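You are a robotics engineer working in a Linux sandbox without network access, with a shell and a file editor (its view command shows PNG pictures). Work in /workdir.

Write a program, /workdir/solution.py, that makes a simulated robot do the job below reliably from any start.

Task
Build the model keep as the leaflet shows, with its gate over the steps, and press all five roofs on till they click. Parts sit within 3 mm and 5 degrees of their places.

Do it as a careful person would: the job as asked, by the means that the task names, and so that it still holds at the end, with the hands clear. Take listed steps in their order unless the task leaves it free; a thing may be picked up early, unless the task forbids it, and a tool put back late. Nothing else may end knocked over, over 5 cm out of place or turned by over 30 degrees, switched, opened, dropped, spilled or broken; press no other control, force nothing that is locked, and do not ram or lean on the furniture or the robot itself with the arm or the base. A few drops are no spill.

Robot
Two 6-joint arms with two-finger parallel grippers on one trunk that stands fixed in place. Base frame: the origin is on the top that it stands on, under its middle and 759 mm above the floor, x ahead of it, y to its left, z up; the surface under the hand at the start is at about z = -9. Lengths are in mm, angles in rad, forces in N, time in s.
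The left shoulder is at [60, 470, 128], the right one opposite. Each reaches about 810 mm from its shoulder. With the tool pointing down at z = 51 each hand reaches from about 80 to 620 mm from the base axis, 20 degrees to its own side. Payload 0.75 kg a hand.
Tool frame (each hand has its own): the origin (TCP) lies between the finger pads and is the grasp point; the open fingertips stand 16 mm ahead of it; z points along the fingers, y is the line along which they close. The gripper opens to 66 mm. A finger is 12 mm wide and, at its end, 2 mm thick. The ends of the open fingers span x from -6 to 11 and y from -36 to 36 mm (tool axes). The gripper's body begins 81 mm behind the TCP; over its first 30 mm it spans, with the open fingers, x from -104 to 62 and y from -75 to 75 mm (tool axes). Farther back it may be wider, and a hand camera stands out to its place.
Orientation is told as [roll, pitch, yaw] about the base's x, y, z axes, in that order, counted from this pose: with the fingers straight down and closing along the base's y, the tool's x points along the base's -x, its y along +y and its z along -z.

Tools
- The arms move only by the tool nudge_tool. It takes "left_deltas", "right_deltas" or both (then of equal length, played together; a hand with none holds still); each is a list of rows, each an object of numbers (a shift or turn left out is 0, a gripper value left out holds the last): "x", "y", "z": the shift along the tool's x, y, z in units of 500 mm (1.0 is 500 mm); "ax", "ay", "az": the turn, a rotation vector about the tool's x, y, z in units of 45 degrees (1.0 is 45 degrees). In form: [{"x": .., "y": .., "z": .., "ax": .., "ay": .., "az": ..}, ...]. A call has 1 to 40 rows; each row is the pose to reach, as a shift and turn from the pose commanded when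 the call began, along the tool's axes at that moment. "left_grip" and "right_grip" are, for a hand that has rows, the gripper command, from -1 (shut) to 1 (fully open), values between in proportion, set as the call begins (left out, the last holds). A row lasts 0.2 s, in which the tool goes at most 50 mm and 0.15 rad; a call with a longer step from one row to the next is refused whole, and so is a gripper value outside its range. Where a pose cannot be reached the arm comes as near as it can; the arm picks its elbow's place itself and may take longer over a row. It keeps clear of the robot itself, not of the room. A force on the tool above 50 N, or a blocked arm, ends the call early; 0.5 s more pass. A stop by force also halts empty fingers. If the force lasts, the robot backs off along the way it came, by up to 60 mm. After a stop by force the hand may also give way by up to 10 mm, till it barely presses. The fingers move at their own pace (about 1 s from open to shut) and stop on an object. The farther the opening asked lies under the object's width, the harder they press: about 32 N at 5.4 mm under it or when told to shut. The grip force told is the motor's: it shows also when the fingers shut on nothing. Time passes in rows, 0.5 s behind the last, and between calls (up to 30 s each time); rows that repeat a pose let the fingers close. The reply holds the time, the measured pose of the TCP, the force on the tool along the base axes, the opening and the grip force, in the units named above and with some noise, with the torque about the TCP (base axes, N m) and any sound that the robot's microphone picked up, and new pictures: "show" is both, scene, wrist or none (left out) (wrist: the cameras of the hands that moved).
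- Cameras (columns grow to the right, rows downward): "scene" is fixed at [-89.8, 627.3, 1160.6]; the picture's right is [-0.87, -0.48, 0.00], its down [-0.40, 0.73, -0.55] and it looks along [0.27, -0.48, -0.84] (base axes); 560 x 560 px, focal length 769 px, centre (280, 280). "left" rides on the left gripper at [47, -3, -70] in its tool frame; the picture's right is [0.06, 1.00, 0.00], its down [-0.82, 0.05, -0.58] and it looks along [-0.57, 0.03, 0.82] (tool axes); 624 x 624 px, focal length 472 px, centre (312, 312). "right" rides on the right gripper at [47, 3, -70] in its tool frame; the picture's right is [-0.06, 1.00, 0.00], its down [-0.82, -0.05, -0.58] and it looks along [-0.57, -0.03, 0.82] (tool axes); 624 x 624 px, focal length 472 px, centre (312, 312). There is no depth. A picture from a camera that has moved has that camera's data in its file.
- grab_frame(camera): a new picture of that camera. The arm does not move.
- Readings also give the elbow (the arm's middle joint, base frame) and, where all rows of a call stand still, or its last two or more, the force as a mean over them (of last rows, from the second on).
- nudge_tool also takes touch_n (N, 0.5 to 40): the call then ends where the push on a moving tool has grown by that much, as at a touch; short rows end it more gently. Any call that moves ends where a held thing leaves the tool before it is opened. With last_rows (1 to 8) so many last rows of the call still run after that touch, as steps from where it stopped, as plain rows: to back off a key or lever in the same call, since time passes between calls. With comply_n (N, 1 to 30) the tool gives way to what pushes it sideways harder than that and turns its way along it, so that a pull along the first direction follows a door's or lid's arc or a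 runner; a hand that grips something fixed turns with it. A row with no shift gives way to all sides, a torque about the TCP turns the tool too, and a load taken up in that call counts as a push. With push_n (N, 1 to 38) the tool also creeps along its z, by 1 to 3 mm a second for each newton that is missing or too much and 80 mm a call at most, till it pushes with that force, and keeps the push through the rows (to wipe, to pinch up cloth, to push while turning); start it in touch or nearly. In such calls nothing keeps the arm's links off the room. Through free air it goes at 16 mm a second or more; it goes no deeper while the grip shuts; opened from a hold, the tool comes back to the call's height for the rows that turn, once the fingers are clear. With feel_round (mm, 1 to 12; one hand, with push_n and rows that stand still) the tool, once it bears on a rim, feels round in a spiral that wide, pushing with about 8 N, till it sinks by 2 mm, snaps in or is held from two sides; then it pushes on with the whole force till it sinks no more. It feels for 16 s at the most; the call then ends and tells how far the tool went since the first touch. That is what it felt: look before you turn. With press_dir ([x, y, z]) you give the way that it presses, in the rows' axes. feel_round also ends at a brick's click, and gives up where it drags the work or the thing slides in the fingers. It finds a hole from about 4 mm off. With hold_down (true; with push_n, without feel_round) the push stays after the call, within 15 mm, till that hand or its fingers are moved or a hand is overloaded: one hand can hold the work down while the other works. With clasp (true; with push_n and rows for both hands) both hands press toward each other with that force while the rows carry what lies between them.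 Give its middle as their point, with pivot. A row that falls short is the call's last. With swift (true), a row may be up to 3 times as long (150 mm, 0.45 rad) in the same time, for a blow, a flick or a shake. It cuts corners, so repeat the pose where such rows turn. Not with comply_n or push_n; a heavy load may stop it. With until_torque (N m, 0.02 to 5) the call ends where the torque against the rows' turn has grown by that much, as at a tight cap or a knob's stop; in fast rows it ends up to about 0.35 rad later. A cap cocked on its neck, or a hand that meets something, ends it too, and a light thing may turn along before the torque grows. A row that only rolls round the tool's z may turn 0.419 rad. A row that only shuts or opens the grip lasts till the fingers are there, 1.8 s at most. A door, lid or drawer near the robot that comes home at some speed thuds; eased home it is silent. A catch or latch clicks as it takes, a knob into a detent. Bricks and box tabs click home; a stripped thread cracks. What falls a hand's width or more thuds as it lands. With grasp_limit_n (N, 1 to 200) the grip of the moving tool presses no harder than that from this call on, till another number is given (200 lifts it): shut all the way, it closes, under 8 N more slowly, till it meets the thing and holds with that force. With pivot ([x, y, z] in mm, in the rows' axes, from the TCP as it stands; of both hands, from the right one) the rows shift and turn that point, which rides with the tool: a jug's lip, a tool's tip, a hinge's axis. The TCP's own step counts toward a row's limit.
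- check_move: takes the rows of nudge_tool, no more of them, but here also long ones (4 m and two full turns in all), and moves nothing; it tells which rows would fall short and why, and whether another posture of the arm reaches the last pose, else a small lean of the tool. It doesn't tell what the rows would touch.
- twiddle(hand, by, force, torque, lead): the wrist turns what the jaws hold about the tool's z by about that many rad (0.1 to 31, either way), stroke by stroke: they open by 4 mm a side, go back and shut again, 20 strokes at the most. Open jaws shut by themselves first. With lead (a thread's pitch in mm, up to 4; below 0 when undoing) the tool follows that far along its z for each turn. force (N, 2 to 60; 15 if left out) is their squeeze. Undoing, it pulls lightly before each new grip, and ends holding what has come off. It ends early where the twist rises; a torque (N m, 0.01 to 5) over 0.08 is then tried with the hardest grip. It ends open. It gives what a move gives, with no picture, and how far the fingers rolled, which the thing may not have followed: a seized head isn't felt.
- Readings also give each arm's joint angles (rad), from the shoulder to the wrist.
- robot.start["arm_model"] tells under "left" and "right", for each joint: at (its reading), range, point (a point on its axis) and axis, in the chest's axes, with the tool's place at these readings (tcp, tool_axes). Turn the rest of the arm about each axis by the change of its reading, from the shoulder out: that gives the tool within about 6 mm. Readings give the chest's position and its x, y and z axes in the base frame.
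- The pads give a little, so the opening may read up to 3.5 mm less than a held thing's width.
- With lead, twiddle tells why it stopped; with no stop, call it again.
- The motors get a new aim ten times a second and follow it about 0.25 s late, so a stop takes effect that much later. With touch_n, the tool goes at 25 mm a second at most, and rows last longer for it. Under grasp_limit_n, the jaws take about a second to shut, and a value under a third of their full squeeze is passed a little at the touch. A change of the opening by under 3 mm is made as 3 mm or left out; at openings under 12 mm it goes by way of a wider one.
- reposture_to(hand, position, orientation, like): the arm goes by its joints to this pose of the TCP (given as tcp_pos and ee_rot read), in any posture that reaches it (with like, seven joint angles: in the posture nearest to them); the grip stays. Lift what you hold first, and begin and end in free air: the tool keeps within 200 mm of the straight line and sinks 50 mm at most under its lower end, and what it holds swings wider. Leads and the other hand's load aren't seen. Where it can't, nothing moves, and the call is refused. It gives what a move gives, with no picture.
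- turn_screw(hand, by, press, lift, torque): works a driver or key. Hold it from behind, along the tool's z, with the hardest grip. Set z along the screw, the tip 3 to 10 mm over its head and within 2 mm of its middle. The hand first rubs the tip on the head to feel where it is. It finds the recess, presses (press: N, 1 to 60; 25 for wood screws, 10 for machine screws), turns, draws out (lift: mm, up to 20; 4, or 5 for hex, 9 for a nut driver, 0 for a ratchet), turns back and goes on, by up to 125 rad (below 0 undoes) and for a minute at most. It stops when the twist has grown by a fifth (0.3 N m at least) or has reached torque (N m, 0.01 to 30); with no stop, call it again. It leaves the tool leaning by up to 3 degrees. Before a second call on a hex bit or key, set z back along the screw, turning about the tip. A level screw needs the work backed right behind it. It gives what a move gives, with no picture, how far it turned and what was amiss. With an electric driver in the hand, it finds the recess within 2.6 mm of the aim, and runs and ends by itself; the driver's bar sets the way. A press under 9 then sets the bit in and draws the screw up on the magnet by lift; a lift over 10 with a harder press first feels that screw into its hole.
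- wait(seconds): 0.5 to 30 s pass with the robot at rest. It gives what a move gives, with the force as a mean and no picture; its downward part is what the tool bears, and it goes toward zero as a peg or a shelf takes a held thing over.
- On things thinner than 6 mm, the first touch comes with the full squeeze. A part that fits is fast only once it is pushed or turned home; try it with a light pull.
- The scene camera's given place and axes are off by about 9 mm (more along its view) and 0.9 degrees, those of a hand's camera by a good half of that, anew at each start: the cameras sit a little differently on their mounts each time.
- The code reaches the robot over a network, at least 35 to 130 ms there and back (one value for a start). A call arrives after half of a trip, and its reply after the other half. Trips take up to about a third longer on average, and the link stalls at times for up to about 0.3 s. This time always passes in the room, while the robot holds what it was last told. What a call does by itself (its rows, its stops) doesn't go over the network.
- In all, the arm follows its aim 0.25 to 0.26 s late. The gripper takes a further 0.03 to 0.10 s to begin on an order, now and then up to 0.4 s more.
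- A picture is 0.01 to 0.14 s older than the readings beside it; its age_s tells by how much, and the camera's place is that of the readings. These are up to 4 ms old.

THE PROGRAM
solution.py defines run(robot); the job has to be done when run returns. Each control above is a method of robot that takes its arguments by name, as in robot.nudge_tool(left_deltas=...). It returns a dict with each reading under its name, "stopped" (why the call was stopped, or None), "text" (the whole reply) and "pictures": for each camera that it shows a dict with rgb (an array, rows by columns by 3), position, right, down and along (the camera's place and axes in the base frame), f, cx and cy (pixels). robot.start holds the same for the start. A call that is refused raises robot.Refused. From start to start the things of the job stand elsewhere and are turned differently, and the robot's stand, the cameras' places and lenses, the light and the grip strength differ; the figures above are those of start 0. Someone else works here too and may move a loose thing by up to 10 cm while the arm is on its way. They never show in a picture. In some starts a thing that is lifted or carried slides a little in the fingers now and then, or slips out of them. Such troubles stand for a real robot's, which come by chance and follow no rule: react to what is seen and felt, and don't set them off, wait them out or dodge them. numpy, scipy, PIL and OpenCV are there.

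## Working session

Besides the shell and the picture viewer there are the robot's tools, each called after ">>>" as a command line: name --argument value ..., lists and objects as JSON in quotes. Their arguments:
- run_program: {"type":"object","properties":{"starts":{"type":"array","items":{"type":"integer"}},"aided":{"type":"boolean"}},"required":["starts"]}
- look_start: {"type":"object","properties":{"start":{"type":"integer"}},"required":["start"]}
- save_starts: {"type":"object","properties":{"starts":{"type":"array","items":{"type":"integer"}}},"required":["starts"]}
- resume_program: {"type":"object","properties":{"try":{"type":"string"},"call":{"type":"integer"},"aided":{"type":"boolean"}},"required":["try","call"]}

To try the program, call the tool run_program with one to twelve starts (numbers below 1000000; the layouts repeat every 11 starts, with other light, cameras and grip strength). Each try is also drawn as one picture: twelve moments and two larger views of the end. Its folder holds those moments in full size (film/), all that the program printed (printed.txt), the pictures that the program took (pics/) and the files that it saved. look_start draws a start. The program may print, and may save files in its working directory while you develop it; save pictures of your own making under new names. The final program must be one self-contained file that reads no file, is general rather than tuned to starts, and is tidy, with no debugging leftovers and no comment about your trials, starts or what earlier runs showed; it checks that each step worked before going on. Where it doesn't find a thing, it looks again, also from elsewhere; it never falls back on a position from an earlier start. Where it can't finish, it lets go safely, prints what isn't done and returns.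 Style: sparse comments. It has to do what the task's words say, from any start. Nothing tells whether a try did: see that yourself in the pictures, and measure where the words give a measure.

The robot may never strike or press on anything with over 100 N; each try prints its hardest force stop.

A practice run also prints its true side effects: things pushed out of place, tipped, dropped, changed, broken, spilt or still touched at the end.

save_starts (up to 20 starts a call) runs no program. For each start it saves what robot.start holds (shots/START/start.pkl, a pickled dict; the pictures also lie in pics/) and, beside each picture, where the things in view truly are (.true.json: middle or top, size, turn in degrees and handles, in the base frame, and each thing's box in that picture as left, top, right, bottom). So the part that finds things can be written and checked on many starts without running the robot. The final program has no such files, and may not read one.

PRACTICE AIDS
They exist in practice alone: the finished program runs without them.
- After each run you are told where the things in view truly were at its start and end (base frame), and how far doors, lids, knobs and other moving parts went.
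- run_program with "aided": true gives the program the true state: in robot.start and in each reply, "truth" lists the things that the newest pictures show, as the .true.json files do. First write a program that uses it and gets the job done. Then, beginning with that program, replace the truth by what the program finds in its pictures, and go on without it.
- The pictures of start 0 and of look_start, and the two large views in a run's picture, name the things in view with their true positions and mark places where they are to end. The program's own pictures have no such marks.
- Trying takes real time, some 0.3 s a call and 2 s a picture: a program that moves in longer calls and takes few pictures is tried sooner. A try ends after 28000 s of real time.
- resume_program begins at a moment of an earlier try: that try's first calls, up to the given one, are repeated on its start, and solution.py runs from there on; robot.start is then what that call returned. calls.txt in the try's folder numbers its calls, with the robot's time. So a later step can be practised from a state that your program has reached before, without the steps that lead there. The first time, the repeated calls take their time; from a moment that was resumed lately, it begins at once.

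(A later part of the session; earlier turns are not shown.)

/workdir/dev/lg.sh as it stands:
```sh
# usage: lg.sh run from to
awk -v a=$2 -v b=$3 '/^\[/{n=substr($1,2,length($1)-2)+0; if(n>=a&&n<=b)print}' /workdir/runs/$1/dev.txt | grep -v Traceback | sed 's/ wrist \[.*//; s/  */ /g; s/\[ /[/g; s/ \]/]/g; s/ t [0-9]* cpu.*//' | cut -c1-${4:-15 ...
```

```bash
cd /workdir && cat src/d_vision.py src/f_cal.py
```

```text
# ---------------------------------------------------------------- vision

PEAKS = 4
EDGE_NOISE = 1.4  # px; neighbouring samples of one edge err together


class View:
    """One picture, with the camera and the hands' solids as they stood."""

    def __init__(self, picture, wrist, mount, blinds, cast=0.0):
        self.picture, self.rgb, self.cast = picture, picture['rgb'], cast
        self.image = cv2.GaussianBlur(self.rgb.astype(np.float32), (0, 0), 0.7)
        self.focal = picture['f']
        self.centre = np.array([picture['cx'], picture['cy']]) - 0.5
        self.wrist, self.blinds = wrist, blinds
        self.camera = Body('camera', None, mount, wrist)

    def project(self, points):
        c = self.camera.inside(points)
        return c[..., :2] / np.maximum(c[..., 2:], 1.0) * self.focal + self.centre

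    def sample(self, pixels, image=None):
        pixels = pixels.astype(np.float32)
        return cv2.remap(self.image if image is None else image, pixels[..., 0], pixels[..., 1],
                         cv2.INTER_LINEAR, borderMode=cv2.BORDER_REPLICATE)

    def colours(self, points):
        return self.sample(self.project(points)[None])[0]

    def hue(self, colours):
        """How much redder and how much bluer the colours are than the courtyard's grey."""
        return np.log((colours[..., ::2] + 6) / (colours[..., 1:2] + 6)) - self.cast

    def within(self, pixels, border=5):
        return ((pixels > border) & (pixels < 2 * self.centre - border)).all(-1)

    def sees(self, points, others, owner=None):
        eye = self.camera.at
        seen = self.within(self.project(points)) & (self.camera.inside(points)[:, 2] > 25)
        for other in ([] if owner in self.blinds else self.blinds) + list(others):
            if not seen.any():
                break
            margin = 1.0 if other in self.blinds else -0.12
            seen[seen] = ~other.shape.blocks(other.inside(eye), other.inside(points[seen]), margin)
        return seen

    def opening(self, blind=()):
        """A picture that is 1 where neither the hands nor these bodies are in the way."""
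        mask = np.ones(self.rgb.shape[:2], np.float32)
        for body in self.blinds + list(blind):
            for hull in map(body.outside, body.shape.hulls):
                if self.camera.inside(hull)[:, 2].min() > 5:
                    cv2.fillConvexPoly(mask, cv2.convexHull(self.project(hull).astype(np.int32)), 0)
        return cv2.erode(mask, np.ones((9, 9)), borderValue=0)

    def marks(self, body, others):
        """The body's visible edge samples, in its own units."""
        marks = body.shape.marks_from(body.inside(self.camera.at))
        others = list(others) + ([] if body in others or body in self.blinds else [body])
        return marks[self.sees(body.outside(marks[:, :3]), others, body)]


class Trace:
    """A body's edge samples in a view, and the picture's edges found beside each."""

    def __init__(self, view, body, others):
        self.view, self.body = view, body
        marks = view.marks(body, others)
        R, eye = body.pose[:3, :3], view.camera.at
        points = body.outside(marks[:, :3])
        clear = np.linalg.norm(np.cross(marks[:, 3:6] @ R.T, unit(points - eye)), axis=1) > 0.15
        self.marks, self.points = marks[clear], points[clear]
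        self.pixels = view.project(self.points)
        self.tangent = unit(view.project(self.points + 0.05 * self.marks[:, 3:6] @ R.T) - self.pixels)
        self.normal = self.tangent[:, ::-1] * [1, -1]
        self.pull = np.stack([((view.project(self.points + 0.01 * axis) - self.pixels) * self.normal).sum(1) * 100
                              for axis in np.eye(3)], 1)  # px along the normal per mm
        facing = (unit(self.pull) * (self.marks[:, 6:9] @ R.T)).sum(1)
        self.polarity = np.sign(facing) * (np.abs(facing) > 0.15)

    def jacobian(self, free):
        columns = []
        for node, sigma in free.items():
            sign = (node in self.body.chain()) - (node in self.view.camera.chain())
            R = node.pose[:3, :3]
            columns.append(np.c_[np.cross(self.points - node.at, self.pull) @ R, self.pull @ R] * sigma * sign)
        return np.hstack(columns)

    def probe(self, reach):
        """Offsets (px) and strengths (0 to 1) of the best edges within reach of each sample."""
        steps = np.arange(-reach - 3, reach + 4.0)
        line = self.pixels[:, None] + steps[:, None] * self.normal[:, None]
        strips = np.array([self.view.sample(line + k * self.tangent[:, None]) for k in (-3, -1.5, 0, 1.5, 3)])
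        profile = strips.mean(0)
        slopes = (strips[:, :, 3:-1] - strips[:, :, 1:-3]) / 2
        slope = slopes.mean(0)
        size = np.sqrt((slope ** 2).mean(2))
        steady = size ** 2 / ((slopes ** 2).mean((0, 3)) + 1e-6)
        wrong = self.polarity[:, None] * slope[..., 1:].mean(2) < -0.3 * size
        grey = profile.mean(2)
        groove = (self.marks[:, 9] == GROOVE)[:, None]
        size = np.where(groove, (grey[:, 4:] + grey[:, :-4]) / 2 - grey[:, 2:-2], size)
        before, here, after = size[:, :-2], size[:, 1:-1], size[:, 2:]
        floor = 0.8 + 0.012 * grey[:, 3:-3]
        strength = here ** 2 / (here ** 2 + floor ** 2) * (0.75 + 0.25 * here / (np.abs(here) + 10))
        strength *= np.where(groove, 1, np.clip(1.6 * steady - 0.4, 0, 1) * np.where(wrong, 0.25, 1))[:, 1:-1]
        strength *= (here > before) & (here >= after) & (here > 0)
        offset = steps[3:-3] + 0.5 * (before - after) / np.minimum(before - 2 * here + after, -1e-6)
        best = np.argsort(-strength, axis=1)[:, :PEAKS + reach // 6]
        self.strength = np.take_along_axis(strength, best, 1)
        self.offset = np.clip(np.take_along_axis(offset, best, 1), -reach - 1, reach + 1)

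    def support(self):
        slack = 0.9 + 0.12 * np.linalg.norm(self.pull, axis=1, keepdims=True)
        return (np.minimum(1, 2 * self.strength) * (np.abs(self.offset) < slack)).max(1)


def align(J, offset, strength, prior, starts, widths):
    """The change of the free poses (in sigmas) that lays most samples on edges, and its information."""
    x = starts
    for width in widths:
        miss = offset - (x @ J.T)[..., None]
        vote = strength / (1 + (miss / width) ** 2) ** 2
        pick = vote.argmax(2)[..., None]
        vote = np.take_along_axis(vote, pick, 2)[..., 0]
        miss = np.take_along_axis(miss, pick, 2)[..., 0]
        weight = vote / max(EDGE_NOISE, width) ** 2
        information = (J.T * weight[:, None]) @ J + np.eye(len(prior))
        x = x + np.linalg.solve(information, ((weight * miss) @ J + prior - x)[..., None])[..., 0]
    best = np.argmax(0.35 * vote.sum(1) - 0.5 * ((x - prior) ** 2).sum(1))
    return x[best], information[best]


class Fit:
    """Moves the free frames, each within its spread, till the bodies' edges lie on the pictures'."""

    def __init__(self, views, bodies, free, others=(), tries=24):
        self.views, self.free = views, free
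        origin = {node: node.local for node in free}
        total = np.zeros(6 * len(free))
        self.information = np.eye(len(total))
        self.others = others = [b for b in dict.fromkeys(list(others) + list(bodies)) if b.name != 'finger']
        random = np.random.default_rng(0)
        for stage in range(4):
            self.traces = [Trace(view, body, others) for view in views for body in bodies
                           if body.name != 'finger' or body in view.blinds]
            self.traces = [t for t in self.traces if len(t.points)]
            if not self.traces:
                break
            J = np.vstack([t.jacobian(free) for t in self.traces])
            doubt = np.percentile(np.linalg.norm(J, axis=1), 80)
            reach = int(np.clip(3 * doubt, 4, (40, 8, 4, 4)[stage]))
            for t in self.traces:
                t.probe(reach)
            if stage == 3:
                break
            offset = np.vstack([t.offset for t in self.traces])
            strength = np.vstack([t.strength for t in self.traces])
            starts, widths = np.zeros((1, len(total))), [2, 1.5, 1.2, 1.2]
            if stage < 2:
                some = slice(None, None, 1 + len(J) // 700)
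                draws = random.normal(size=(25 * tries, len(total))) * min(1.1, reach / (2.5 * doubt + 1e-9))
                draws *= random.uniform(0.3, 1.2, (len(draws), 1))
                miss = (offset[some] - (draws @ J[some].T)[..., None]).astype(np.float32) / (1.5 + reach / 8)
                score = (strength[some] / (1 + miss ** 2)).max(2).sum(1)
                starts = np.vstack([starts, draws[np.argsort(-score)[:tries]]])
                widths = np.geomspace(2 + reach / 4, 1.5, 10)
            change, self.information = align(J, offset, strength, -total, starts, widths)
            total += change
            for k, (node, sigma) in enumerate(free.items()):
                node.local = node.local @ twist(change[6 * k:6 * k + 6] * sigma)
        self.origin, self.result = origin, {node: node.local for node in free}

    def undo(self):
        for node, local in self.origin.items():
            node.local = local

    def redo(self):
        for node, local in self.result.items():
            node.local = local

    def count(self, *bodies):
        return sum(len(t.points) for t in self.traces if t.body in bodies)

    def match(self, *bodies):
        """The share of the bodies' visible edge samples that lie on an edge of the picture."""
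        found = sum(t.support().sum() for t in self.traces if t.body in bodies)
        return found / max(self.count(*bodies), 12)

    def likeness(self, body):
        """The match of the body's edges, lessened where its colours are wrong."""
        agree = []
        for view in self.views:
            spots = body.shape.spots_from(body.inside(view.camera.at))
            spots = spots[view.sees(body.outside(spots[:, :3]), self.others)]
            if len(spots):
                colours = view.colours(body.outside(spots[:, :3]))
                tint, burnt = view.hue(colours)[:, 0], colours[:, 0] > 244
                agree += list((tint > spots[:, 3] - 0.2 * burnt) & (tint < spots[:, 4]))
        return float(self.match(body)) * min(1, 1.1 * (int(sum(agree)) + 1) / (len(agree) + 1))

    def covariance(self, node):
        k = 6 * list(self.free).index(node)
        return np.linalg.inv(self.information)[k:k + 6, k:k + 6] * np.outer(self.free[node], self.free[node])


def roughness(views, deck, yaw):
    """How much the deck's brightness changes along that heading: most across the planks."""
    steps = np.arange(-38, 38, 1.3)
    points = np.array([(x, y, DECK_HEIGHT) for x in steps for y in steps if max(abs(x), abs(y)) > 24])
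    here, there = deck.outside(points), deck.outside(points + turn_z(yaw)[:3, 0] * 1.5)
    changes = [np.ptp(view.sample(view.project(np.array([here, there]))), axis=0)[view.sees(here, [deck])]
               for view in views]
    return np.vstack(changes).sum()


class Plan:
    """A view laid flat on level planes, in which the level edges of a model are sought."""

    CELL, BINS = 1.25, 24

    def __init__(self, view, centre, radius, blind=()):
        self.view = view
        self.half = int(radius / self.CELL)
        steps = np.arange(-self.half, self.half + 1) * self.CELL
        self.grid = np.stack(np.meshgrid(centre[0] + steps, centre[1] + steps, 0.0, indexing='ij'), -1)[:, :, 0]
        self.open = view.opening(blind)
        self.levels, self.maps = {}, {}

    def level(self, z):
        if z not in self.levels:
            pixels = self.view.project(self.grid + UP * z)
            zoom = np.linalg.norm(pixels[self.half, self.half] - pixels[self.half + 1, self.half + 1])
            flat = self.view.sample(pixels, cv2.GaussianBlur(self.view.image, (0, 0), np.clip(zoom / 4, 0.3, 2)))
            flat = np.log(flat + 25)
            gx, gy = cv2.Sobel(flat, -1, 0, 1) / 8, cv2.Sobel(flat, -1, 1, 0) / 8
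            self.levels[z] = ((gx * gx).mean(2), (gx * gy).mean(2), (gy * gy).mean(2),
                              gx[..., 1:].mean(2), gy[..., 1:].mean(2), self.view.sample(pixels, self.open) > 0.5)
        return self.levels[z]

    def response(self, z, direction, signed):
        key = z, direction if signed else direction % (self.BINS // 2), signed
        if key not in self.maps:
            xx, xy, yy, gx, gy, seen = self.level(z)
            c, s = (float(f(direction * 2 * np.pi / self.BINS)) for f in (np.cos, np.sin))
            power = np.maximum(c * c * xx + 2 * c * s * xy + s * s * yy, 0)
            size = np.sqrt(power)
            value = size / (size + 0.025) * (power / (xx + yy + 1e-9)) ** 3
            if signed:
                value *= c * gx + s * gy > -0.3 * size
            value = 0.5 * (value + cv2.dilate(value, np.ones((3, 3))))
            self.maps[key] = (32 * np.where(seen, value, 0.3)).astype(np.uint8)
        return self.maps[key]


def search(views, body, riders, radius, yaws, count=4, blind=()):
    """The likeliest poses of a body, with what rides on it, slid and turned on its support."""
    start, bodies = body.pose, [body] + list(riders)
    size = max(np.hypot(*(b.corners - body.at)[:, :2].T).max() for b in bodies)
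    plans = [Plan(view, body.at, radius + size + 4, blind) for view in views]
    half = int(radius / Plan.CELL)
    scores = np.zeros((len(yaws), 2 * half + 1, 2 * half + 1), np.float32)
    poses = [shift(*body.at) @ turn_z(yaw) @ shift(*-body.at) @ start for yaw in yaws]
    for score, pose in zip(scores, poses):
        body.put(pose, body.parent)
        used, total = 0, np.zeros(score.shape, np.uint16)
        for plan, part in itertools.product(plans, bodies):
            marks, R = part.shape.marks_from(part.inside(plan.view.camera.at)), part.pose[:3, :3]
            marks = marks[(np.abs(marks[:, 3:6] @ R[2]) < 0.3) & (marks[:, 9] == STEP)]
            marks = marks[::1 + len(marks) * len(bodies) // int(60 + 4 * size)]
            for other in bodies:
                eye = other.inside(plan.view.camera.at)
                marks = marks[~other.shape.blocks(eye, other.inside(part.outside(marks[:, :3])), -0.12)]
            points, normal = part.outside(marks[:, :3]), np.cross(marks[:, 3:6] @ R.T, UP)
            facing = (normal * (marks[:, 6:9] @ R.T)).sum(1)
            angle = np.arctan2(normal[:, 1], normal[:, 0]) + np.pi * (facing < 0)
            bins = np.round(angle / (2 * np.pi) * Plan.BINS).astype(int) % Plan.BINS
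            cells = np.round((points - body.at)[:, :2] / Plan.CELL).astype(int) + plan.half - half
            for (i, j), z, direction, sign in zip(cells, np.round(points[:, 2] / 1.5) * 1.5, bins, facing):
                total += plan.response(z, direction, abs(sign) > 0.5)[i:i + 2 * half + 1, j:j + 2 * half + 1]
            used += len(cells)
        score[:] = total / (32 * max(used, 1))
    body.put(start, body.parent)
    best, found = scores.max(0), []
    for _ in range(count):
        i, j = np.unravel_index(best.argmax(), best.shape)
        found.append((best[i, j], shift((i - half) * Plan.CELL, (j - half) * Plan.CELL) @ poses[scores[:, i, j].argmax()]))
        cv2.circle(best, (int(j), int(i)), 6, 0, -1)
    return found




class Relief:
    """For each cell of the space over a spot: how well the views agree on a surface there, and on its tint."""

    CELL = 1.25

    def __init__(self, views, centre, radius, height):
        self.corner = centre - [radius, radius, 0]
        self.grid = np.stack(np.mgrid[:2 * radius:self.CELL, :2 * radius:self.CELL, :1], -1)[:, :, 0] + self.corner
        self.views = views
        levels = np.stack([self.level(z) for z in np.arange(0, height, self.CELL)], 2)
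        levels[[0, -1]] = levels[:, [0, -1]] = levels[:, :, [0, -1]] = 0
        self.agreement, self.tints = levels[..., 0], levels[..., 1:]
        tops = self.grid + self.agreement.argmax(2)[..., None] * self.CELL * UP
        self.tops = tops[cv2.erode(self.agreement.max(2), np.ones((5, 5))) > 0.3]

    @cached_property
    def layers(self):
        layers = []
        for view in self.views:
            red, blue = np.moveaxis(view.hue(view.image), 2, 0)
            tints = [(red > low) & (red < high) & (blue > least) for (low, high), least in zip(TINTS, (0, -0.17, -9))]
            image = np.dstack([np.log(view.image[..., 1] + 20)] + tints)
            layers.append((view, image, view.opening()))
        return layers

    def level(self, z):
        total = squares = count = tints = 0
        for view, image, mask in self.layers:
            pixels = view.project(self.grid + UP * z)
            flat, seen = view.sample(pixels, image), view.sample(pixels, mask)
            detail = flat[..., 0] - cv2.GaussianBlur(flat[..., 0], (0, 0), 1.6)
            detail *= seen / np.sqrt(cv2.GaussianBlur(detail ** 2, (0, 0), 1.6) + 0.012 ** 2)
            total, squares, count = total + detail, squares + detail ** 2, count + seen
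            tints = tints + flat[..., 1:] * seen[..., None]
        agreement = cv2.GaussianBlur((total ** 2 - squares) / np.maximum(count * (count - 1), 9), (0, 0), 1.6)
        return np.dstack([agreement, tints / np.maximum(count, 3)[..., None]])

    def cells(self, points):
        cells = ((points - self.corner.astype(np.float32)) / self.CELL + 0.5).astype(np.int32)
        return np.ravel_multi_index(np.moveaxis(cells, -1, 0), self.agreement.shape, mode='clip')

    def erase(self, bodies):
        for body in bodies:
            low, high = (np.unravel_index(self.cells(point), self.agreement.shape)
                         for point in (body.corners.min(0) - 4, body.corners.max(0) + 4))
            box = tuple(slice(a, b + 1) for a, b in zip(low, high))
            inside = body.shape.gaps(body.inside(np.stack(np.mgrid[box], -1) * self.CELL + self.corner)) < 2.5
            self.agreement[box][inside] = self.tints[box][inside] = 0

    def guesses(self, shape, scale):
        """Poses, turned any way, at which the shape's upper side lies on surfaces of its colours."""
        random = np.random.default_rng(0)
        points, normals, tint = shape.skin
        middle = points.mean(0) * scale
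        points, normals = (points * scale - middle).astype(np.float32), normals.astype(np.float32)
        plain = 0 in tint
        merit = (self.agreement[..., None] + np.float32([1, 0.6 if plain else 0.35, 0.2])) * self.tints - 0.45
        merit[:, :, :7] = -0.3
        seeds = np.argwhere(merit[..., tint.min()] > 0.2)
        if not len(seeds):
            return []

        def score(R, at, some):
            R = R.as_matrix().astype(np.float32)
            where = points[:some] @ R.transpose(0, 2, 1) + at[:, None].astype(np.float32)
            facing = np.clip(R[:, 2] @ normals[:some].T - 0.2, 0, 1)
            sunk = np.maximum(self.corner[2] - where[..., 2].min(1), 0)
            return (merit.reshape(-1, 3)[self.cells(where), tint[:some]] * facing).mean(1) - 0.02 * sunk

        def select(R, at, best, count):
            """The best ones, with few from any one spot and attitude."""
            order = np.argsort(-best)[:10 * count]
            keys = np.c_[at[:, :2] // 30, R.as_matrix()[:, 2, 2].round()][order]
            taken = {}
            crowd = [next(taken.setdefault(key.tobytes(), itertools.count())) for key in keys + 0.0]
            order = order[np.argsort(np.arange(len(order)) + 12 * np.array(crowd))[:count]]
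            return R[order], at[order], best[order]

        R = Rotation.random(60000, random)
        anchor = np.argmax(R.as_matrix()[:, 2] @ normals[:60].T + random.random((len(R), 60)), 1)
        at = random.choice(seeds, len(R)) * self.CELL + self.corner - R.apply(points[anchor])
        for kept, some, first, last, rounds in ((3000, 120, 5, 3, 20), (600, 300, 4, 1.5, 50), (120, 600, 3, 0.5, 60)):
            R, at, best = select(R, at, score(R, at, some), kept)
            for step in np.geomspace(first, last, rounds):
                change = random.normal(size=(kept, 6)) * step * (random.random((kept, 6)) < 0.5)
                new_R, new_at = R * Rotation.from_rotvec(change[:, :3] / 25), at + R.apply(change[:, 3:])
                new = score(new_R, new_at, some)
                better = new > best
                R[better], at[better], best[better] = new_R[better], new_at[better], new[better]
        poses = []
        for k in np.argsort(-best):
            pose = twist(np.r_[R[k].as_rotvec(), at[k]])
            for flip in (np.eye(4), turn_x(np.pi)):
                flipped = pose @ flip @ shift(*-middle)
                if all(np.linalg.norm((flipped - other)[:3, 2:] * [25, 1]) > 9 for other in poses):
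                    poses.append(flipped)
        return poses
# ---------------------------------------------------------------- calibration

# Where each hand looks at the base from: heading, lean, roll (degrees) and distance.
VIEWPOINTS = [(55, -15, 0, 300), (0, -15, 0, 250), (-40, 0, -12, 230), (10, 20, 0, 220), (60, 30, 0, 260),
              (60, -20, 0, 190), (100, 10, -10, 220), (150, -10, 10, 230), (60, 0, 15, 200)]


def gaze(point, yaw, lean, distance, low=0.3):
    """The tool pose whose camera has the point at that distance, clear of the fingers."""
    T = heading(yaw, lean)
    off_axis = 35 * DEG - low
    T[:3, 3] = point - T[:3, :3] @ (LENS + distance * np.array([-np.sin(off_axis), 0, np.cos(off_axis)]))
    return T


def rest_pose(hand):
    return shift(260, 300 * hand.sign, 215) @ heading(-0.5 * hand.sign)


def within_reach(hand, pose):
    for _ in range(60):
        if hand.room(pose) > 0.1:
            break
        pose = shift(*6 * unit((rest_pose(hand) - pose)[:3, 3])) @ pose
    return pose


def measure_mount(hand, views):
    """The camera's pose on the hand and its covariance, from the fingers in the pictures."""
    mount = Body('mount', None, hand.given_mount)
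    views = [View(view.picture, mount, np.eye(4), [Body('finger', f.shape, f.local) for f in view.blinds[:2]])
             for view in views]
    fingers = [finger for view in views for finger in view.blinds]
    best = (-1,)
    for dx, dy in itertools.product((0, 7, -7), repeat=2):
        mount.local = hand.given_mount @ shift(dx, dy)
        fit = Fit(views, fingers, {mount: spread(0.5, 0.5, 4, 4)})
        if fit.match(*fingers) > best[0]:
            best = fit.match(*fingers), mount.local, fit.covariance(mount)
        if best[0] > 0.9:
            break
    return best[1:]


def sight_base(view, base, radius, turn_by):
    """The base's pose and its covariance as one picture shows it, or None."""
    start, best = base.local, (0.6,)
    for _, pose in search([view], base, [], radius, np.arange(-turn_by, turn_by + 1, 2) * DEG, 2):
        base.local = pose
        fit = Fit([view], [base], {base: spread(2, 1.5, 3, 7)})
        if fit.match(base) > best[0] and fit.count(base) > 150:
            best = fit.match(base), base.local, fit.covariance(base)
        if best[0] > 0.75:
            break
    base.local = start
    return best[1:] or None


def adjust(hands, base, sightings, mounts):
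    """Finds joint errors, camera mounts, the kit's scale and the base's pose; returns each sighting's miss.

    A sighting is (hand, joint angles, the base's pose in the camera in kit units, its covariance).
    """
    arm_doubt = np.r_[0.02, 0.01, 0.02, 0.035, 0.035, 0.035, 0.004, 0.004, spread(0.5, 0.5, 5, 5)]
    floor = np.diag(spread(0.06, 0.04, 0.25, 0.25) ** 2)
    whiten = [np.linalg.cholesky(np.linalg.inv(s[3] + floor)).T for s in sightings]

    def unpack(x):
        values = x[5:].reshape(2, -1) * arm_doubt
        arms = {hand: (v[:8], hand.given_mount @ twist(v[8:])) for hand, v in zip(hands, values)}
        return shift(*x[:3]) @ turn_z(x[3] / 100), x[4] / 100, arms

    def misses(x):
        place, scale, arms = unpack(x)
        rows = []
        for (hand, q, seen, _), W in zip(sightings, whiten):
            seen = seen.copy()
            seen[:3, 3] *= scale
            rows.append(W @ untwist(inv(place) @ hand.true_pose(q, arms[hand][0]) @ arms[hand][1] @ seen))
        for hand, (mount, covariance) in mounts.items():
            W = np.linalg.cholesky(np.linalg.inv(covariance + np.diag(spread(0.1, 0.1, 0.2, 0.3) ** 2))).T
            rows.append(W @ untwist(inv(mount) @ arms[hand][1]))
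        return np.concatenate(rows + [x[5:], [(x[4] - 104) / 5]])

    guess = np.r_[base.at, yaw_of(base.pose) * 100, base.scale * 100, np.zeros(28)]
    result = least_squares(misses, guess, loss='soft_l1', f_scale=2, max_nfev=15)
    base.local, base.scale, arms = unpack(result.x)
    for hand in hands:
        hand.errors, hand.mount = arms[hand]
        hand.read(hand.reply)
    return np.linalg.norm(result.fun[:6 * len(sightings)].reshape(-1, 6), axis=1)


def calibrate(hands, base):
    """Has both hands look at the base from all round; returns whether their sightings agree."""
    sightings, mounts, misses = [], {}, np.zeros(0)
    for hand in hands:
        views = []
        for yaw, lean, roll, distance in VIEWPOINTS:
            pose = (shift(*base.at) @ turn_z(-hand.sign * yaw * DEG) @ turn_x(-hand.sign * roll * DEG)
                    @ gaze(np.zeros(3), 0, lean * DEG, distance, 0.2))
            hand.move(within_reach(hand, pose), opening=25 if len(views) == 1 else FULL_OPENING)
            view = hand.look()
            views.append(view)
            if len(views) == 3:
                mounts[hand] = measure_mount(hand, views)
            seen = sightings and sight_base(view, base, 25, 6) or sight_base(view, base, 130, 50)
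            if seen:
                base.local = shift(*seen[0][:3, 3]) @ turn_z(yaw_of(seen[0]))
                paving = base.outside(base.shape.spots[:, :3])
                hand.casts += list(view.hue(view.colours(paving))[view.sees(paving, [])] + view.cast)
                relative = inv(view.camera.pose) @ seen[0]
                relative[:3, 3] /= base.scale
                sightings.append((hand, hand.q, relative, seen[1]))
                misses = adjust(hands, base, sightings, mounts)
        hand.move(rest_pose(hand))
    return all(sum(s[0] is hand and miss < 14 for s, miss in zip(sightings, misses)) >= 6 for hand in hands)
```

```bash
cd /workdir && cat src/c_kit.py; sed -n 1,205p src/b_shape.py | grep -n -E "^(class|def)|^    def " 
```

```text
# ---------------------------------------------------------------- the kit

SOCKET_AT = 58.75
BASE_HEIGHT, TRAY_DEPTH = 20.7, 16.7  # the table and the trays' floors, below the base's top
TOWER_HEIGHT, TOWER_PEG = 83.7, 14.0
WALL_HEIGHT, DECK_HEIGHT, COLLAR_HEIGHT = 55.0, 5.2, 18.4
BEACON_HEIGHT, BEACON_PEG = 55.2, 11.3
STUD_HEIGHT, FERRULE_HEIGHT, FLAG_DEPTH = 7.6, 38.1, 21.5


def finger_shape(side):
    s = Shape(1.5)
    s.frame = np.diag([1.0, side, 1, 1])
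    far, near, outer = (-1.6, -0.1, 15.9), (8.2, 0, 16.1), (8.2, 1.65, 16.1)
    s.edge(far, near, (0, -1, 0), pitch=0.8)
    s.edge(far, (-19.8, 5.0, -34.1), (0, -1, 0))
    s.edge(outer, (16.1, 19.7, -23.9), (1, 0, 0))
    s.solid([far, near, outer, (-1.6, 1.65, 15.9)] + list(itertools.product((-27.0, 22.1), (7.1, 33.3), [-54])))
    s.box((-27, 23), (12, 40), (-81, -42))
    return s


def palm_shape():
    s = Shape(4.0)
    s.box((-35, 35), (-75, 75), (-115, -81))
    s.box((-104, -35), (-28, 28), (-150, -81))
    s.box((38, 62), (-16, 16), (-100, -62))
    s.box((-40, 40), (-40, 40), (-230, -115))
    return s


def forearm_shape():
    s = Shape(8.0)
    s.taper((40, 40, -330), (40, 40, 25))
    return s


def trunk_shape():
    s = Shape()
    s.round(40, 0, 40, 900)
    return s


def leaflet_shape():
    s = Shape()
    s.solid([(x, y, z) for x, z in ((0, 0), (160, 280), (300, 0)) for y in (-280, 280)])
    return s


def base_shape():
    s = Shape(3.5)
    s.taper((90, 90, -BASE_HEIGHT), (90, 90, 0))
    s.paint(STONE, (-36, -7, 22), (-36, -7, 22), [0])
    for k in s.sides():
        for _ in s.mirrored(1):
            s.edge((90, 22 if k == 2 else 0, 0), (90, 90, 0))
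            for sign in (1, -1):
                x = SOCKET_AT + sign * 9.85
                s.edge((x, SOCKET_AT - 9, 0), (x, SOCKET_AT + 9, 0), (sign, 0, 0), pitch=2)
        for i, j in itertools.product(range(-3, 4), range(4)):
            s.edge((14.38 * i, 14.38 * j + 3, 0), (14.38 * i, 14.38 * j + 11, 0), kind=GROOVE)
    for _ in s.mirrored(1):
        s.edge((-89, 20.4, 0), (-61, 20.4, 0), (0, -1, 0))
    s.box((-107, -90), (-19, 19), (-BASE_HEIGHT, -15))
    return s


def add_stud(s, z):
    top, shoulder = z + STUD_HEIGHT, z + STUD_HEIGHT - 1.45
    s.round(4.69, z, 4.69, shoulder)
    s.ring(4.69, shoulder)
    s.ring(3.26, top)


def add_peg(s, half, length):
    end, shoulder = half - 1.9, 2.7 - length
    s.taper((half, half, 0), (half, half, shoulder), (end, end, -length))
    for _ in s.sides():
        s.edge((half, half, -1), (half, half, shoulder))
        s.edge((half, -half, shoulder), (half, half, shoulder))


def tower_shape():
    s = Shape(2.0)
    top, cap = TOWER_HEIGHT, TOWER_HEIGHT - 5
    s.taper((11.38, 11.38, 0), (11.38, 11.38, top))
    for _ in s.mirrored(0, 1):
        s.solid([(x, y, z) for gap, z in ((3.6, 0), (3.6, cap), (5.4, top)) for x in (gap, 17.05) for y in (gap, 16.5)])
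        s.edge((17.05, 16.5, 1), (17.05, 16.5, cap - 1), pitch=3)
        s.paint(STONE, [11], [11], [top])
    for k in s.sides():
        face, corner = (16.5, 17.05) if k % 2 else (17.05, 16.5)
        s.edge((11.38, -4, top), (11.38, 4, top))
        s.paint(STONE, [face], (-10, 10), (15, 45, 65))
        for _ in s.mirrored(1):
            s.edge((17.06, 5.4, top), (17.06, 17.06, top))
            s.edge((5.4, 5.4, top), (5.4, 17.06, top))
            s.edge((17.06, 3.2, cap), (17.06, 17.06, cap), (0, 0, 1), pitch=3)
            s.edge((face, 3.65, 1), (face, 3.65, cap), (0, 1, 0), pitch=5)
            s.edge((face, 3.65, 0.4), (face, corner, 0.4))
            for course in range(1, 8):
                s.edge((face, 5, 9.83 * course), (face, 15, 9.83 * course), kind=GROOVE, pitch=10)
    add_peg(s, 9.55, TOWER_PEG)
    add_stud(s, top)
    return s


def panel_shape(half, height):
    """Masonry with a tongue at each end."""
    s = Shape(2.5)
    top = height - 0.55
    s.taper((half, 40.55, 0.5), (half, 40.55, top))
    s.taper((2.1, 45.2, 0), (2.91, 46.54, 3.3), (2.91, 46.54, height))
    for _ in s.mirrored(0, 1):
        s.edge((half, 0, top), (half, 40.55, top))
        s.edge((half, 0, 0.5), (half, 40.55, 0.5))
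        s.edge((half, 40.55, 1), (half, 40.55, top), pitch=3.5)
        s.edge((2.91, 40.55, top), (half, 40.55, top), pitch=1.4)
        s.edge((2.91, 41, height), (2.91, 46.54, height), pitch=1.8)
        s.edge((0, 46.54, height), (2.91, 46.54, height), pitch=0.9)
        s.edge((2.91, 46.54, 3.3), (2.91, 46.54, height))
    return s


def wall_shape():
    s = panel_shape(6.43, WALL_HEIGHT)
    s.paint(STONE, [0], (-30, -10, 10, 30), [WALL_HEIGHT])
    for _ in s.mirrored(0, 1):
        s.arch(6.97, 18, 3.72, 25.5, 38.5, 1)
        s.edge((6.97, 14.3, 25.5), (6.97, 21.7, 25.5), (0, 0, -1), pitch=1.5)
        s.paint(STONE, [6.43], [6], (12, 20, 28))
    return s


def gate_shape():
    s = panel_shape(6.43, WALL_HEIGHT)
    s.paint(STONE, [0], (-30, -10, 10, 30), [WALL_HEIGHT])
    s.taper((7.4, 20, 0.5), (7.4, 20, 30), (7.4, 8, 43))
    for _ in s.mirrored(0):
        s.arch(7.6, 0, 15.2, 1, 23, 1)
        s.paint(RUDDY, [7.6], (-6, 6), (12, 20, 28))
    return s


def battlement_shape():
    s = panel_shape(5.5, 12.3)
    for k in range(-2, 3):
        s.frame = shift(y=17.08 * k)
        s.taper((5.64, 5.17, 11.7), (5.64, 5.17, 20.7))
        s.paint(STONE, [0], [0], [20.7])
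        for _ in s.mirrored(0):
            s.edge((5.64, -4.7, 20.7), (5.64, 4.7, 20.7), (-1, 0, 0))
            s.paint(STONE, [5.64], [0], (6, 16))
        for _ in s.mirrored(1):
            s.edge((-5.1, 5.17, 20.7), (5.1, 5.17, 20.7), (0, -1, 0))
        for _ in s.mirrored(0, 1):
            s.edge((5.64, 5.17, 12.8), (5.64, 5.17, 20.2))
    return s


def deck_shape():
    s = Shape(3.0)
    floor, top = DECK_HEIGHT, COLLAR_HEIGHT
    for x, y in ((65.84, 41.05), (41.05, 65.84)):
        s.taper((x - 1.7, y - 1.7, 0), (x, y, 1.7), (x, y, floor))
    for _ in s.sides():
        s.box((12.8, 20.95), (-20.95, 20.95), (floor, top))
        s.edge((20.95, -20.95, top), (20.95, 20.95, top), (-1, 0, 0), pitch=2)
        s.edge((12.8, -12.8, top), (12.8, 12.8, top), (1, 0, 0), pitch=1.5)
        s.edge((20.95, -20.95, floor), (20.95, 20.95, floor))
        s.edge((20.95, 20.95, floor), (20.95, 20.95, top))
        s.paint(STONE, [17], (-8, 8), [top])
        s.paint(RUDDY, [48], (-20, 20), [floor])
        for z in (1.7, floor):
            s.edge((65.84, -41.05, z), (65.84, 41.05, z))
            for _ in s.mirrored(1):
                s.edge((41.05, 41.05, z), (65.84, 41.05, z))
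    return s


def beacon_shape():
    s = Shape(2.0)
    top = BEACON_HEIGHT - 0.6
    s.taper((20.73, 20.56, 0.5), (20.73, 20.56, top))
    for k in s.sides():
        face, corner = (20.56, 20.73) if k % 2 else (20.73, 20.56)
        s.edge((face, -corner, top), (face, corner, top))
        s.edge((face, -corner, 0.5), (face, corner, 0.5))
        s.edge((face, corner, 0.5), (face, corner, top), pitch=3)
        s.arch(21.3, 0, 4.79, 23.7, 39.7)
        s.edge((21.3, -4.79, 23.7), (21.3, 4.79, 23.7))
        s.paint(STONE, [face], (-13, 13), (12, 40))
        s.paint(STONE, [12], [12], [top])
    add_peg(s, 12.5, BEACON_PEG)
    add_stud(s, BEACON_HEIGHT)
    return s


def roof_shape(radius=19.9, tip=0.75, height=36.2):
    s = Shape(2.0)
    s.round(radius, 0, radius, 9.55)
    s.round(radius, 9.55, tip, height)
    s.ring(radius, 0)
    s.ring(radius, 9.55)
    for _ in s.sides(8):
        s.paint(BLUE, [0.7 * radius + 0.3 * tip], [0], [0.7 * 9.55 + 0.3 * height])
        s.paint(STONE, [0.7 * radius], [0], [0])
    return s


def small_roof_shape():
    s = roof_shape()
    s.ring(0.75, 36.2)
    return s


def big_roof_shape():
    s = roof_shape(26.6, 6.95, 34.4)
    s.round(6.45, 34.4, 6.45, FERRULE_HEIGHT)
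    s.ring(6.45, FERRULE_HEIGHT)
    s.ring(6.45, 34.4)
    s.ring(4.39, FERRULE_HEIGHT, 1)
    return s


def flag_shape():
    s = Shape(1.5)
    s.round(2.33, 2, 2.33, 58.5)
    s.taper((1, 1, 0), (1, 1, 60))
    pennant = [(-2.5, 57.7), (-28.6, 50.2), (-28.6, 45.5), (-2.5, 38.1)]
    s.solid([(x, y, z) for x in (-1.48, 1.48) for y, z in pennant])
    s.paint(RUDDY, [0], [-15.5], [54.1])
    for _ in s.mirrored(0):
        s.paint(RUDDY, [1.48], (-8, -14, -20), [48])
        for a, b in zip(pennant, pennant[1:]):
            s.edge((1.48, *a), (1.48, *b))
    return s


def flag_stand_shape():
    s = Shape(1.5)
    s.round(10.4, -1.3, 10.4, 21.5)
    s.ring(10.4, -1.3)
    s.ring(10.4, 21.5, -1)
    return s


@dataclass(eq=False)
class Kind:
    """A sort of part.

    turns: in how many yaws it is the same (0 if round). rests: its poses on a level top, upright first.
    pinches: (point, the hand's frame, width) at which it is held. rescues: further ones for when it has fallen.
    """
    name: str
    count: int
    shape: Shape
    turns: int
    pinches: list
    rescues: list = field(default_factory=list)
    rests: tuple = (shift(),)

    @property
    def twins(self):
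        return [turn_z(yaw) for yaw in np.linspace(0, 2 * np.pi, self.turns or 24, endpoint=False)]


def all_round(heights, width, count):
    return [((0, 0, z), turn_z(2 * np.pi * k / count), width) for z in heights for k in range(count)]


def by_faces(spots, width):
    return [((0, y, z), turn_z(sign * QUARTER), width) for y, z in spots for sign in (1, -1)]


def by_edges(places, height):
    return [((0, y, height / 2), turn_x(sign * QUARTER), height) for y in places for sign in (1, -1)]


TOWER = Kind('corner tower', 4, tower_shape(), 4, all_round((46, 57, 68), 34.1, 4), all_round((32, 18), 34.1, 4),
             (shift(z=TOWER_PEG),))
WALL = Kind('window wall', 3, wall_shape(), 2, by_faces([(0, 30), (0, 41), (17, 41), (-17, 41)], 13.3),
            by_edges((0, 15, -15, 30, -30), WALL_HEIGHT))
GATE = Kind('gate wall', 1, gate_shape(), 2, by_faces([(0, 30), (0, 40)], 17.2) + by_faces([(24, 44), (-24, 44)], 13.3),
            WALL.rescues)
BATTLEMENT = Kind('battlement', 4, battlement_shape(), 2, by_faces([(0, 7), (17, 7), (-17, 7)], 11.3),
                  by_edges((0, 17, -17, 34, -34), 20.7))
DECK = Kind('plank deck', 1, deck_shape(), 2, all_round([10.5], 41.9, 4))
BEACON = Kind('beacon tower', 1, beacon_shape(), 4, all_round((27, 40), 41.7, 4), all_round([13], 41.3, 4),
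              (shift(z=BEACON_PEG),))
ROOF = Kind('small roof', 4, small_roof_shape(), 0, all_round([5], 39.8, 24))
BIG_ROOF = Kind('big roof', 1, big_roof_shape(), 0, all_round([5], 53.2, 24))
FLAG = Kind('flag', 1, flag_shape(), 1, by_faces([(0, 36), (0, 48)], 4.7), all_round((22, 12), 4.7, 2),
            (shift(z=1.3), shift(z=2.4) @ turn_y(QUARTER), shift(z=2.4) @ turn_y(-QUARTER)))
FLAG_STAND = flag_stand_shape()
KINDS = TOWER, WALL, GATE, BATTLEMENT, DECK, BEACON, BIG_ROOF, ROOF, FLAG


class Part(Body):
    def __init__(self, kind, pose, scale):
        super().__init__(kind.name, kind.shape, pose, None, scale)
        self.kind = kind

    @property
    def upright(self):
        return self.pose[2, 2] > np.cos(8 * DEG)

    def holders(self):
        return [Body('flag stand', FLAG_STAND, None, self, self.scale)] if self.kind is FLAG and self.upright else []

    def doubt(self):
        tilt, height = (2 if self.kind is FLAG else 0.4, 0.7) if self.upright else (2, 2)
        return spread(tilt, 2 if self.kind.turns else 0, 2, height)


7:class Shape:
10:    def __init__(self, pitch=2.5):
17:    def sides(self, count=4):
25:    def mirrored(self, *axes):
34:    def mark(self, points, tangents, bright, kind):
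43:    def edge(self, a, b, bright=(0, 0, 0), kind=STEP, pitch=None):
49:    def ring(self, radius, z, bright=0):
55:    def arch(self, x, y, radius, sill, spring, bright=0):
62:    def paint(self, tint, xs, ys, zs):
66:    def solid(self, points):
71:    def box(self, xs, ys, zs):
74:    def taper(self, *levels):
78:    def round(self, r0, z0, r1, z1):
83:    def marks_from(self, eye):
95:    def spots_from(self, eye):
100:    def spot_normals(self):
107:    def blocks(self, eye, points, margin):
116:    def gaps(self, points):
120:    def distance(self, points, limit):
125:    def corners(self):
129:    def cores(self):
133:    def bounds(self):
136:    def scatter(self, gap):
148:    def cloud(self):
152:    def skin(self):
161:def pierces(planes, eye, points, margin):
170:class Body:
173:    def __init__(self, name, shape=None, local=None, parent=None, scale=1.0):
178:    def pose(self):
182:    def at(self):
185:    def chain(self):
188:    def put(self, pose, parent=None):
193:    def corners(self):
196:    def distance(self, points, limit):
199:    def inside(self, points):
202:    def outside(self, points):
```

```bash
cd /workdir && grep -n -E "TROUBLE|==" runs/013_start13/dev.txt | tail -22 | cut -c1-140; N=$(grep -E "== right battlement" runs/013_start13/dev.txt | head -1 | sed 's/\].*//; s/\[//'); sh dev/lg.sh 013_start13 $N $((N+45)) 170
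```

```text
26:[88] == front right tower left corner tower [432.2 121.9  10.9] cost 0.75 lean 15 pinch [ 0.   0.  51.2] q [-1.2  0.8  0.9 -0.1  1.2  0.4
46:[111] == back left tower left corner tower [448.1 189.7  10.7] cost 0.27 lean -0 pinch [ 0.   0.  51.2] q [-0.9  0.8  0.9 -0.   1.5  0.6]
63:[134] == front left tower left corner tower [464.  257.4  10.4] cost 0.04 lean -0 pinch [ 0.   0.  51.2] q [-1.1  0.5  1.4 -0.   1.3  0.4
81:[152] == bench left window wall [324.3 185.   -4. ] cost 0.75 lean 10 pinch [ 0.   0.  33.4] q [-1.1  0.7  1.1 -0.1  1.2  0.5] room 0.46 
96:[172] == right window wall right window wall [315.7 -36.   13.7] cost 0.24 lean -0 pinch [ 0.   0.  33.4] q [ 1.   0.4  1.6 -0.   1.2  1.
115:[197] == back window wall left window wall [375.6 172.9  -3.9] cost 2.24 lean 20 pinch [ 0.   0.  45.6] q [-0.9  0.7  1.  -0.3  1.1  0.7
135:[221] == left window wall left window wall [406.4 304.4  -4.4] cost 0.48 lean -0 pinch [ 0.   0.  33.4] q [-1.   0.6  1.2 -0.   1.3 -1. 
156:[246] == front gate wall left gate wall [355.  316.5  -4.4] cost 0.74 lean 5 pinch [ 0.   0.  44.5] q [-1.2  0.7  1.1 -0.1  1.3  0.4] ro
163:[255] TROUBLE travel stopped in row 11 (left hand): the held thing left the tool; the commanded pose is now the measured one
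170:[274] == front gate wall right gate wall [387.2 237.8  11. ] cost 1.47 lean -0 pinch [ 0.  26.7 49. ] q [ 1.1  0.4  1.5 -0.   1.2 -0.4] 
175:[283] TROUBLE travel stopped in row 6 (left hand): the held thing left the tool; the commanded pose is now the measured one
182:[300] == front gate wall right gate wall [379.5 230.8  13.9] cost 1.47 lean -0 pinch [  0.  -26.7  49. ] q [ 1.1  0.4  1.5 -0.   1.2 -0.
205:[340] == deck right plank deck [ 382.7 -259.8   -4.2] cost 0.23 lean -0 pinch [ 0.   0.  11.7] q [ 1.   0.6  1.2 -0.   1.4 -0.5] room 0.
226:[368] == right battlement right battlement [223.6 208.6  -4.5] cost 2.39 lean 35 pinch [0.  0.  7.8] q [ 1.2  0.2  1.8 -0.7  1.   1.6] r
244:[394] TROUBLE seat the battlement does not go in
263:[410] TROUBLE seat the battlement does not go in
278:[426] TROUBLE seat the battlement does not go in
293:[442] TROUBLE seat the battlement does not go in
294:[447] TROUBLE travel there is no free way for the hand
295:[450] TROUBLE travel there is no free way for the hand
296:[453] TROUBLE travel there is no free way for the hand
297:[456] TROUBLE travel there is no free way for the hand
[368] fit look_at_keep base 1037 match 0.84 like 0.72 base [0. 0. 0.1 0.3 -0.2 -0.]
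[368] fit inspect plank deck 563 match 0.90 like 0.90 plank deck [-0. 0.2 0.3 1.2 1. 0.3]
[368] == right battlement right battlement [223.6 208.6 -4.5] cost 2.39 lean 35 pinch [0. 0. 7.8] q [1.2 0.2 1.8 -0.7 1. 1.6] room 0.77
[370] watch [110] [353.9 45.9 216.2] worker yaw -1
[373] fit find_again battlement 101 match 0.99 like 0.99 battlement [-0. -0. 0.2 -1. -0.1 -0.1]
[380] took w 11.9 of 12.6 [0. -0.1 0. 0.9 0. 2.1] 28.7
[382] watch [95] [322.5 50.5 215.7] worker yaw -1
[384] fit look_at_keep base 1140 match 0.89 like 0.60 base [0. 0. 0.1 -0.1 0.4 0.]
[384] SLID battlement [-1.1 -0.2 -0.2 -0.1 0.4 -3.9] L0.86
[384] fit aim_at battlement 1433 match 0.88 like 0.86 pinch [0.1 0.1 0. 0.1 -0.1 -0.3]
[385] settle aim [-2.1 -0.3 23.] at [2.7 0.6 30.7] F [0. 0.1 0.7] w 11.9
[386] settle aim [-2.2 -1.3 27.2] at [2.8 -0.4 30.7] F [0.6 2.6 0.2] w 11.9
[387] settle aim [-2.3 -0.5 27.7] at [2.7 -0.3 30.3] F [0.9 1.9 -0.1] w 11.9
[388] settle aim [-2.3 -0.9 27.6] at [2.6 -0.7 30.3] F [-0.2 1.7 -0.5] w 11.9
[389] lower aim [-1.4 -0.9 13.5] at [2.7 1.2 24.4] F [-1.1 0.5 5.] w 11.9
[390] lower aim [0.1 -1.1 12.6] at [2.8 1.4 24.3] F [-1.5 -0.4 7.1] w 11.9
[391] lower aim [-4.3 -1.1 13.1] at [2.5 1.5 24.1] F [1. 0.2 5.1] w 11.9
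[392] lower aim [-2.7 0.5 12.6] at [2.4 1.4 24.2] F [-0.9 -2.8 5.1] w 11.9
[393] lower aim [-1.6 -2.7 18.1] at [2.3 1.4 24.2] F [1.6 3.9 4.1] w 11.9
[393] lower -> 24.2
[394] TROUBLE seat the battlement does not go in
[397] watch [95, 65] [257.1 53. 194.] worker yaw -1
[400] fit look_at_keep base 1280 match 0.78 like 0.58 base [0. 0. -0. 0.1 0.2 0.]
[400] fit look_at_keep base 1280 match 0.78 like 0.58 base [0. 0. -0. 0.1 0.2 0.]
[400] fit look_at_keep base 1280 match 0.78 like 0.58 base [0. 0. -0. 0.1 0.2 0.]
[400] fit look_at_keep base 1112 match 0.40 like 0.08 base [0. 0. 0.1 0.8 -0.2 0.]
[400] fit look_at_keep base 1122 match 0.42 like 0.64 base [0. 0. -0.1 0.7 1.4 0.]
[400] held battlement [0.3 0.2 0. -0.1 0.2 -0.] L0.73
[400] fit aim_at battlement 1584 match 0.78 like 0.75 pinch [-0.1 0.1 0.1 0.1 -0. -0.2]
[401] settle aim [-2.1 -0.3 22.8] at [2.6 0.3 31.5] F [0.2 0.3 1.5] w 11.9
[402] settle aim [-2.2 -1.1 23.9] at [2.7 -0.3 30.] F [0.2 2.1 0.8] w 11.9
[403] settle aim [-2.1 -1.2 26.1] at [2.6 -1.2 29.8] F [1.3 0.3 0.5] w 11.9
[404] settle aim [-2.1 -0.5 26.5] at [3. -0.6 30.2] F [0.9 1.4 0.8] w 11.9
[405] lower aim [-1.6 -0.7 13.4] at [3.2 1.1 25.3] F [-0.5 0.1 5.7] w 11.9
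[406] lower aim [-0.6 -0.5 12.8] at [3.4 1.1 25.1] F [-2.5 -1.2 7.1] w 11.9
[407] lower aim [-4.1 -1.2 12.6] at [2.7 1. 24.7] F [-0.7 1.9 7.6] w 11.9
[408] lower aim [-2.3 1.8 14.1] at [2.8 1.2 25.] F [-1.9 -3.6 5.3] w 11.9
[409] lower aim [-2.3 -2.3 15.8] at [2.6 1.2 24.8] F [0.9 3.8 6.4] w 11.9
[409] lower -> 24.8
[410] TROUBLE seat the battlement does not go in
[413] watch [95, 65, 125] [381.5 30.6 216.7] worker yaw -1
```

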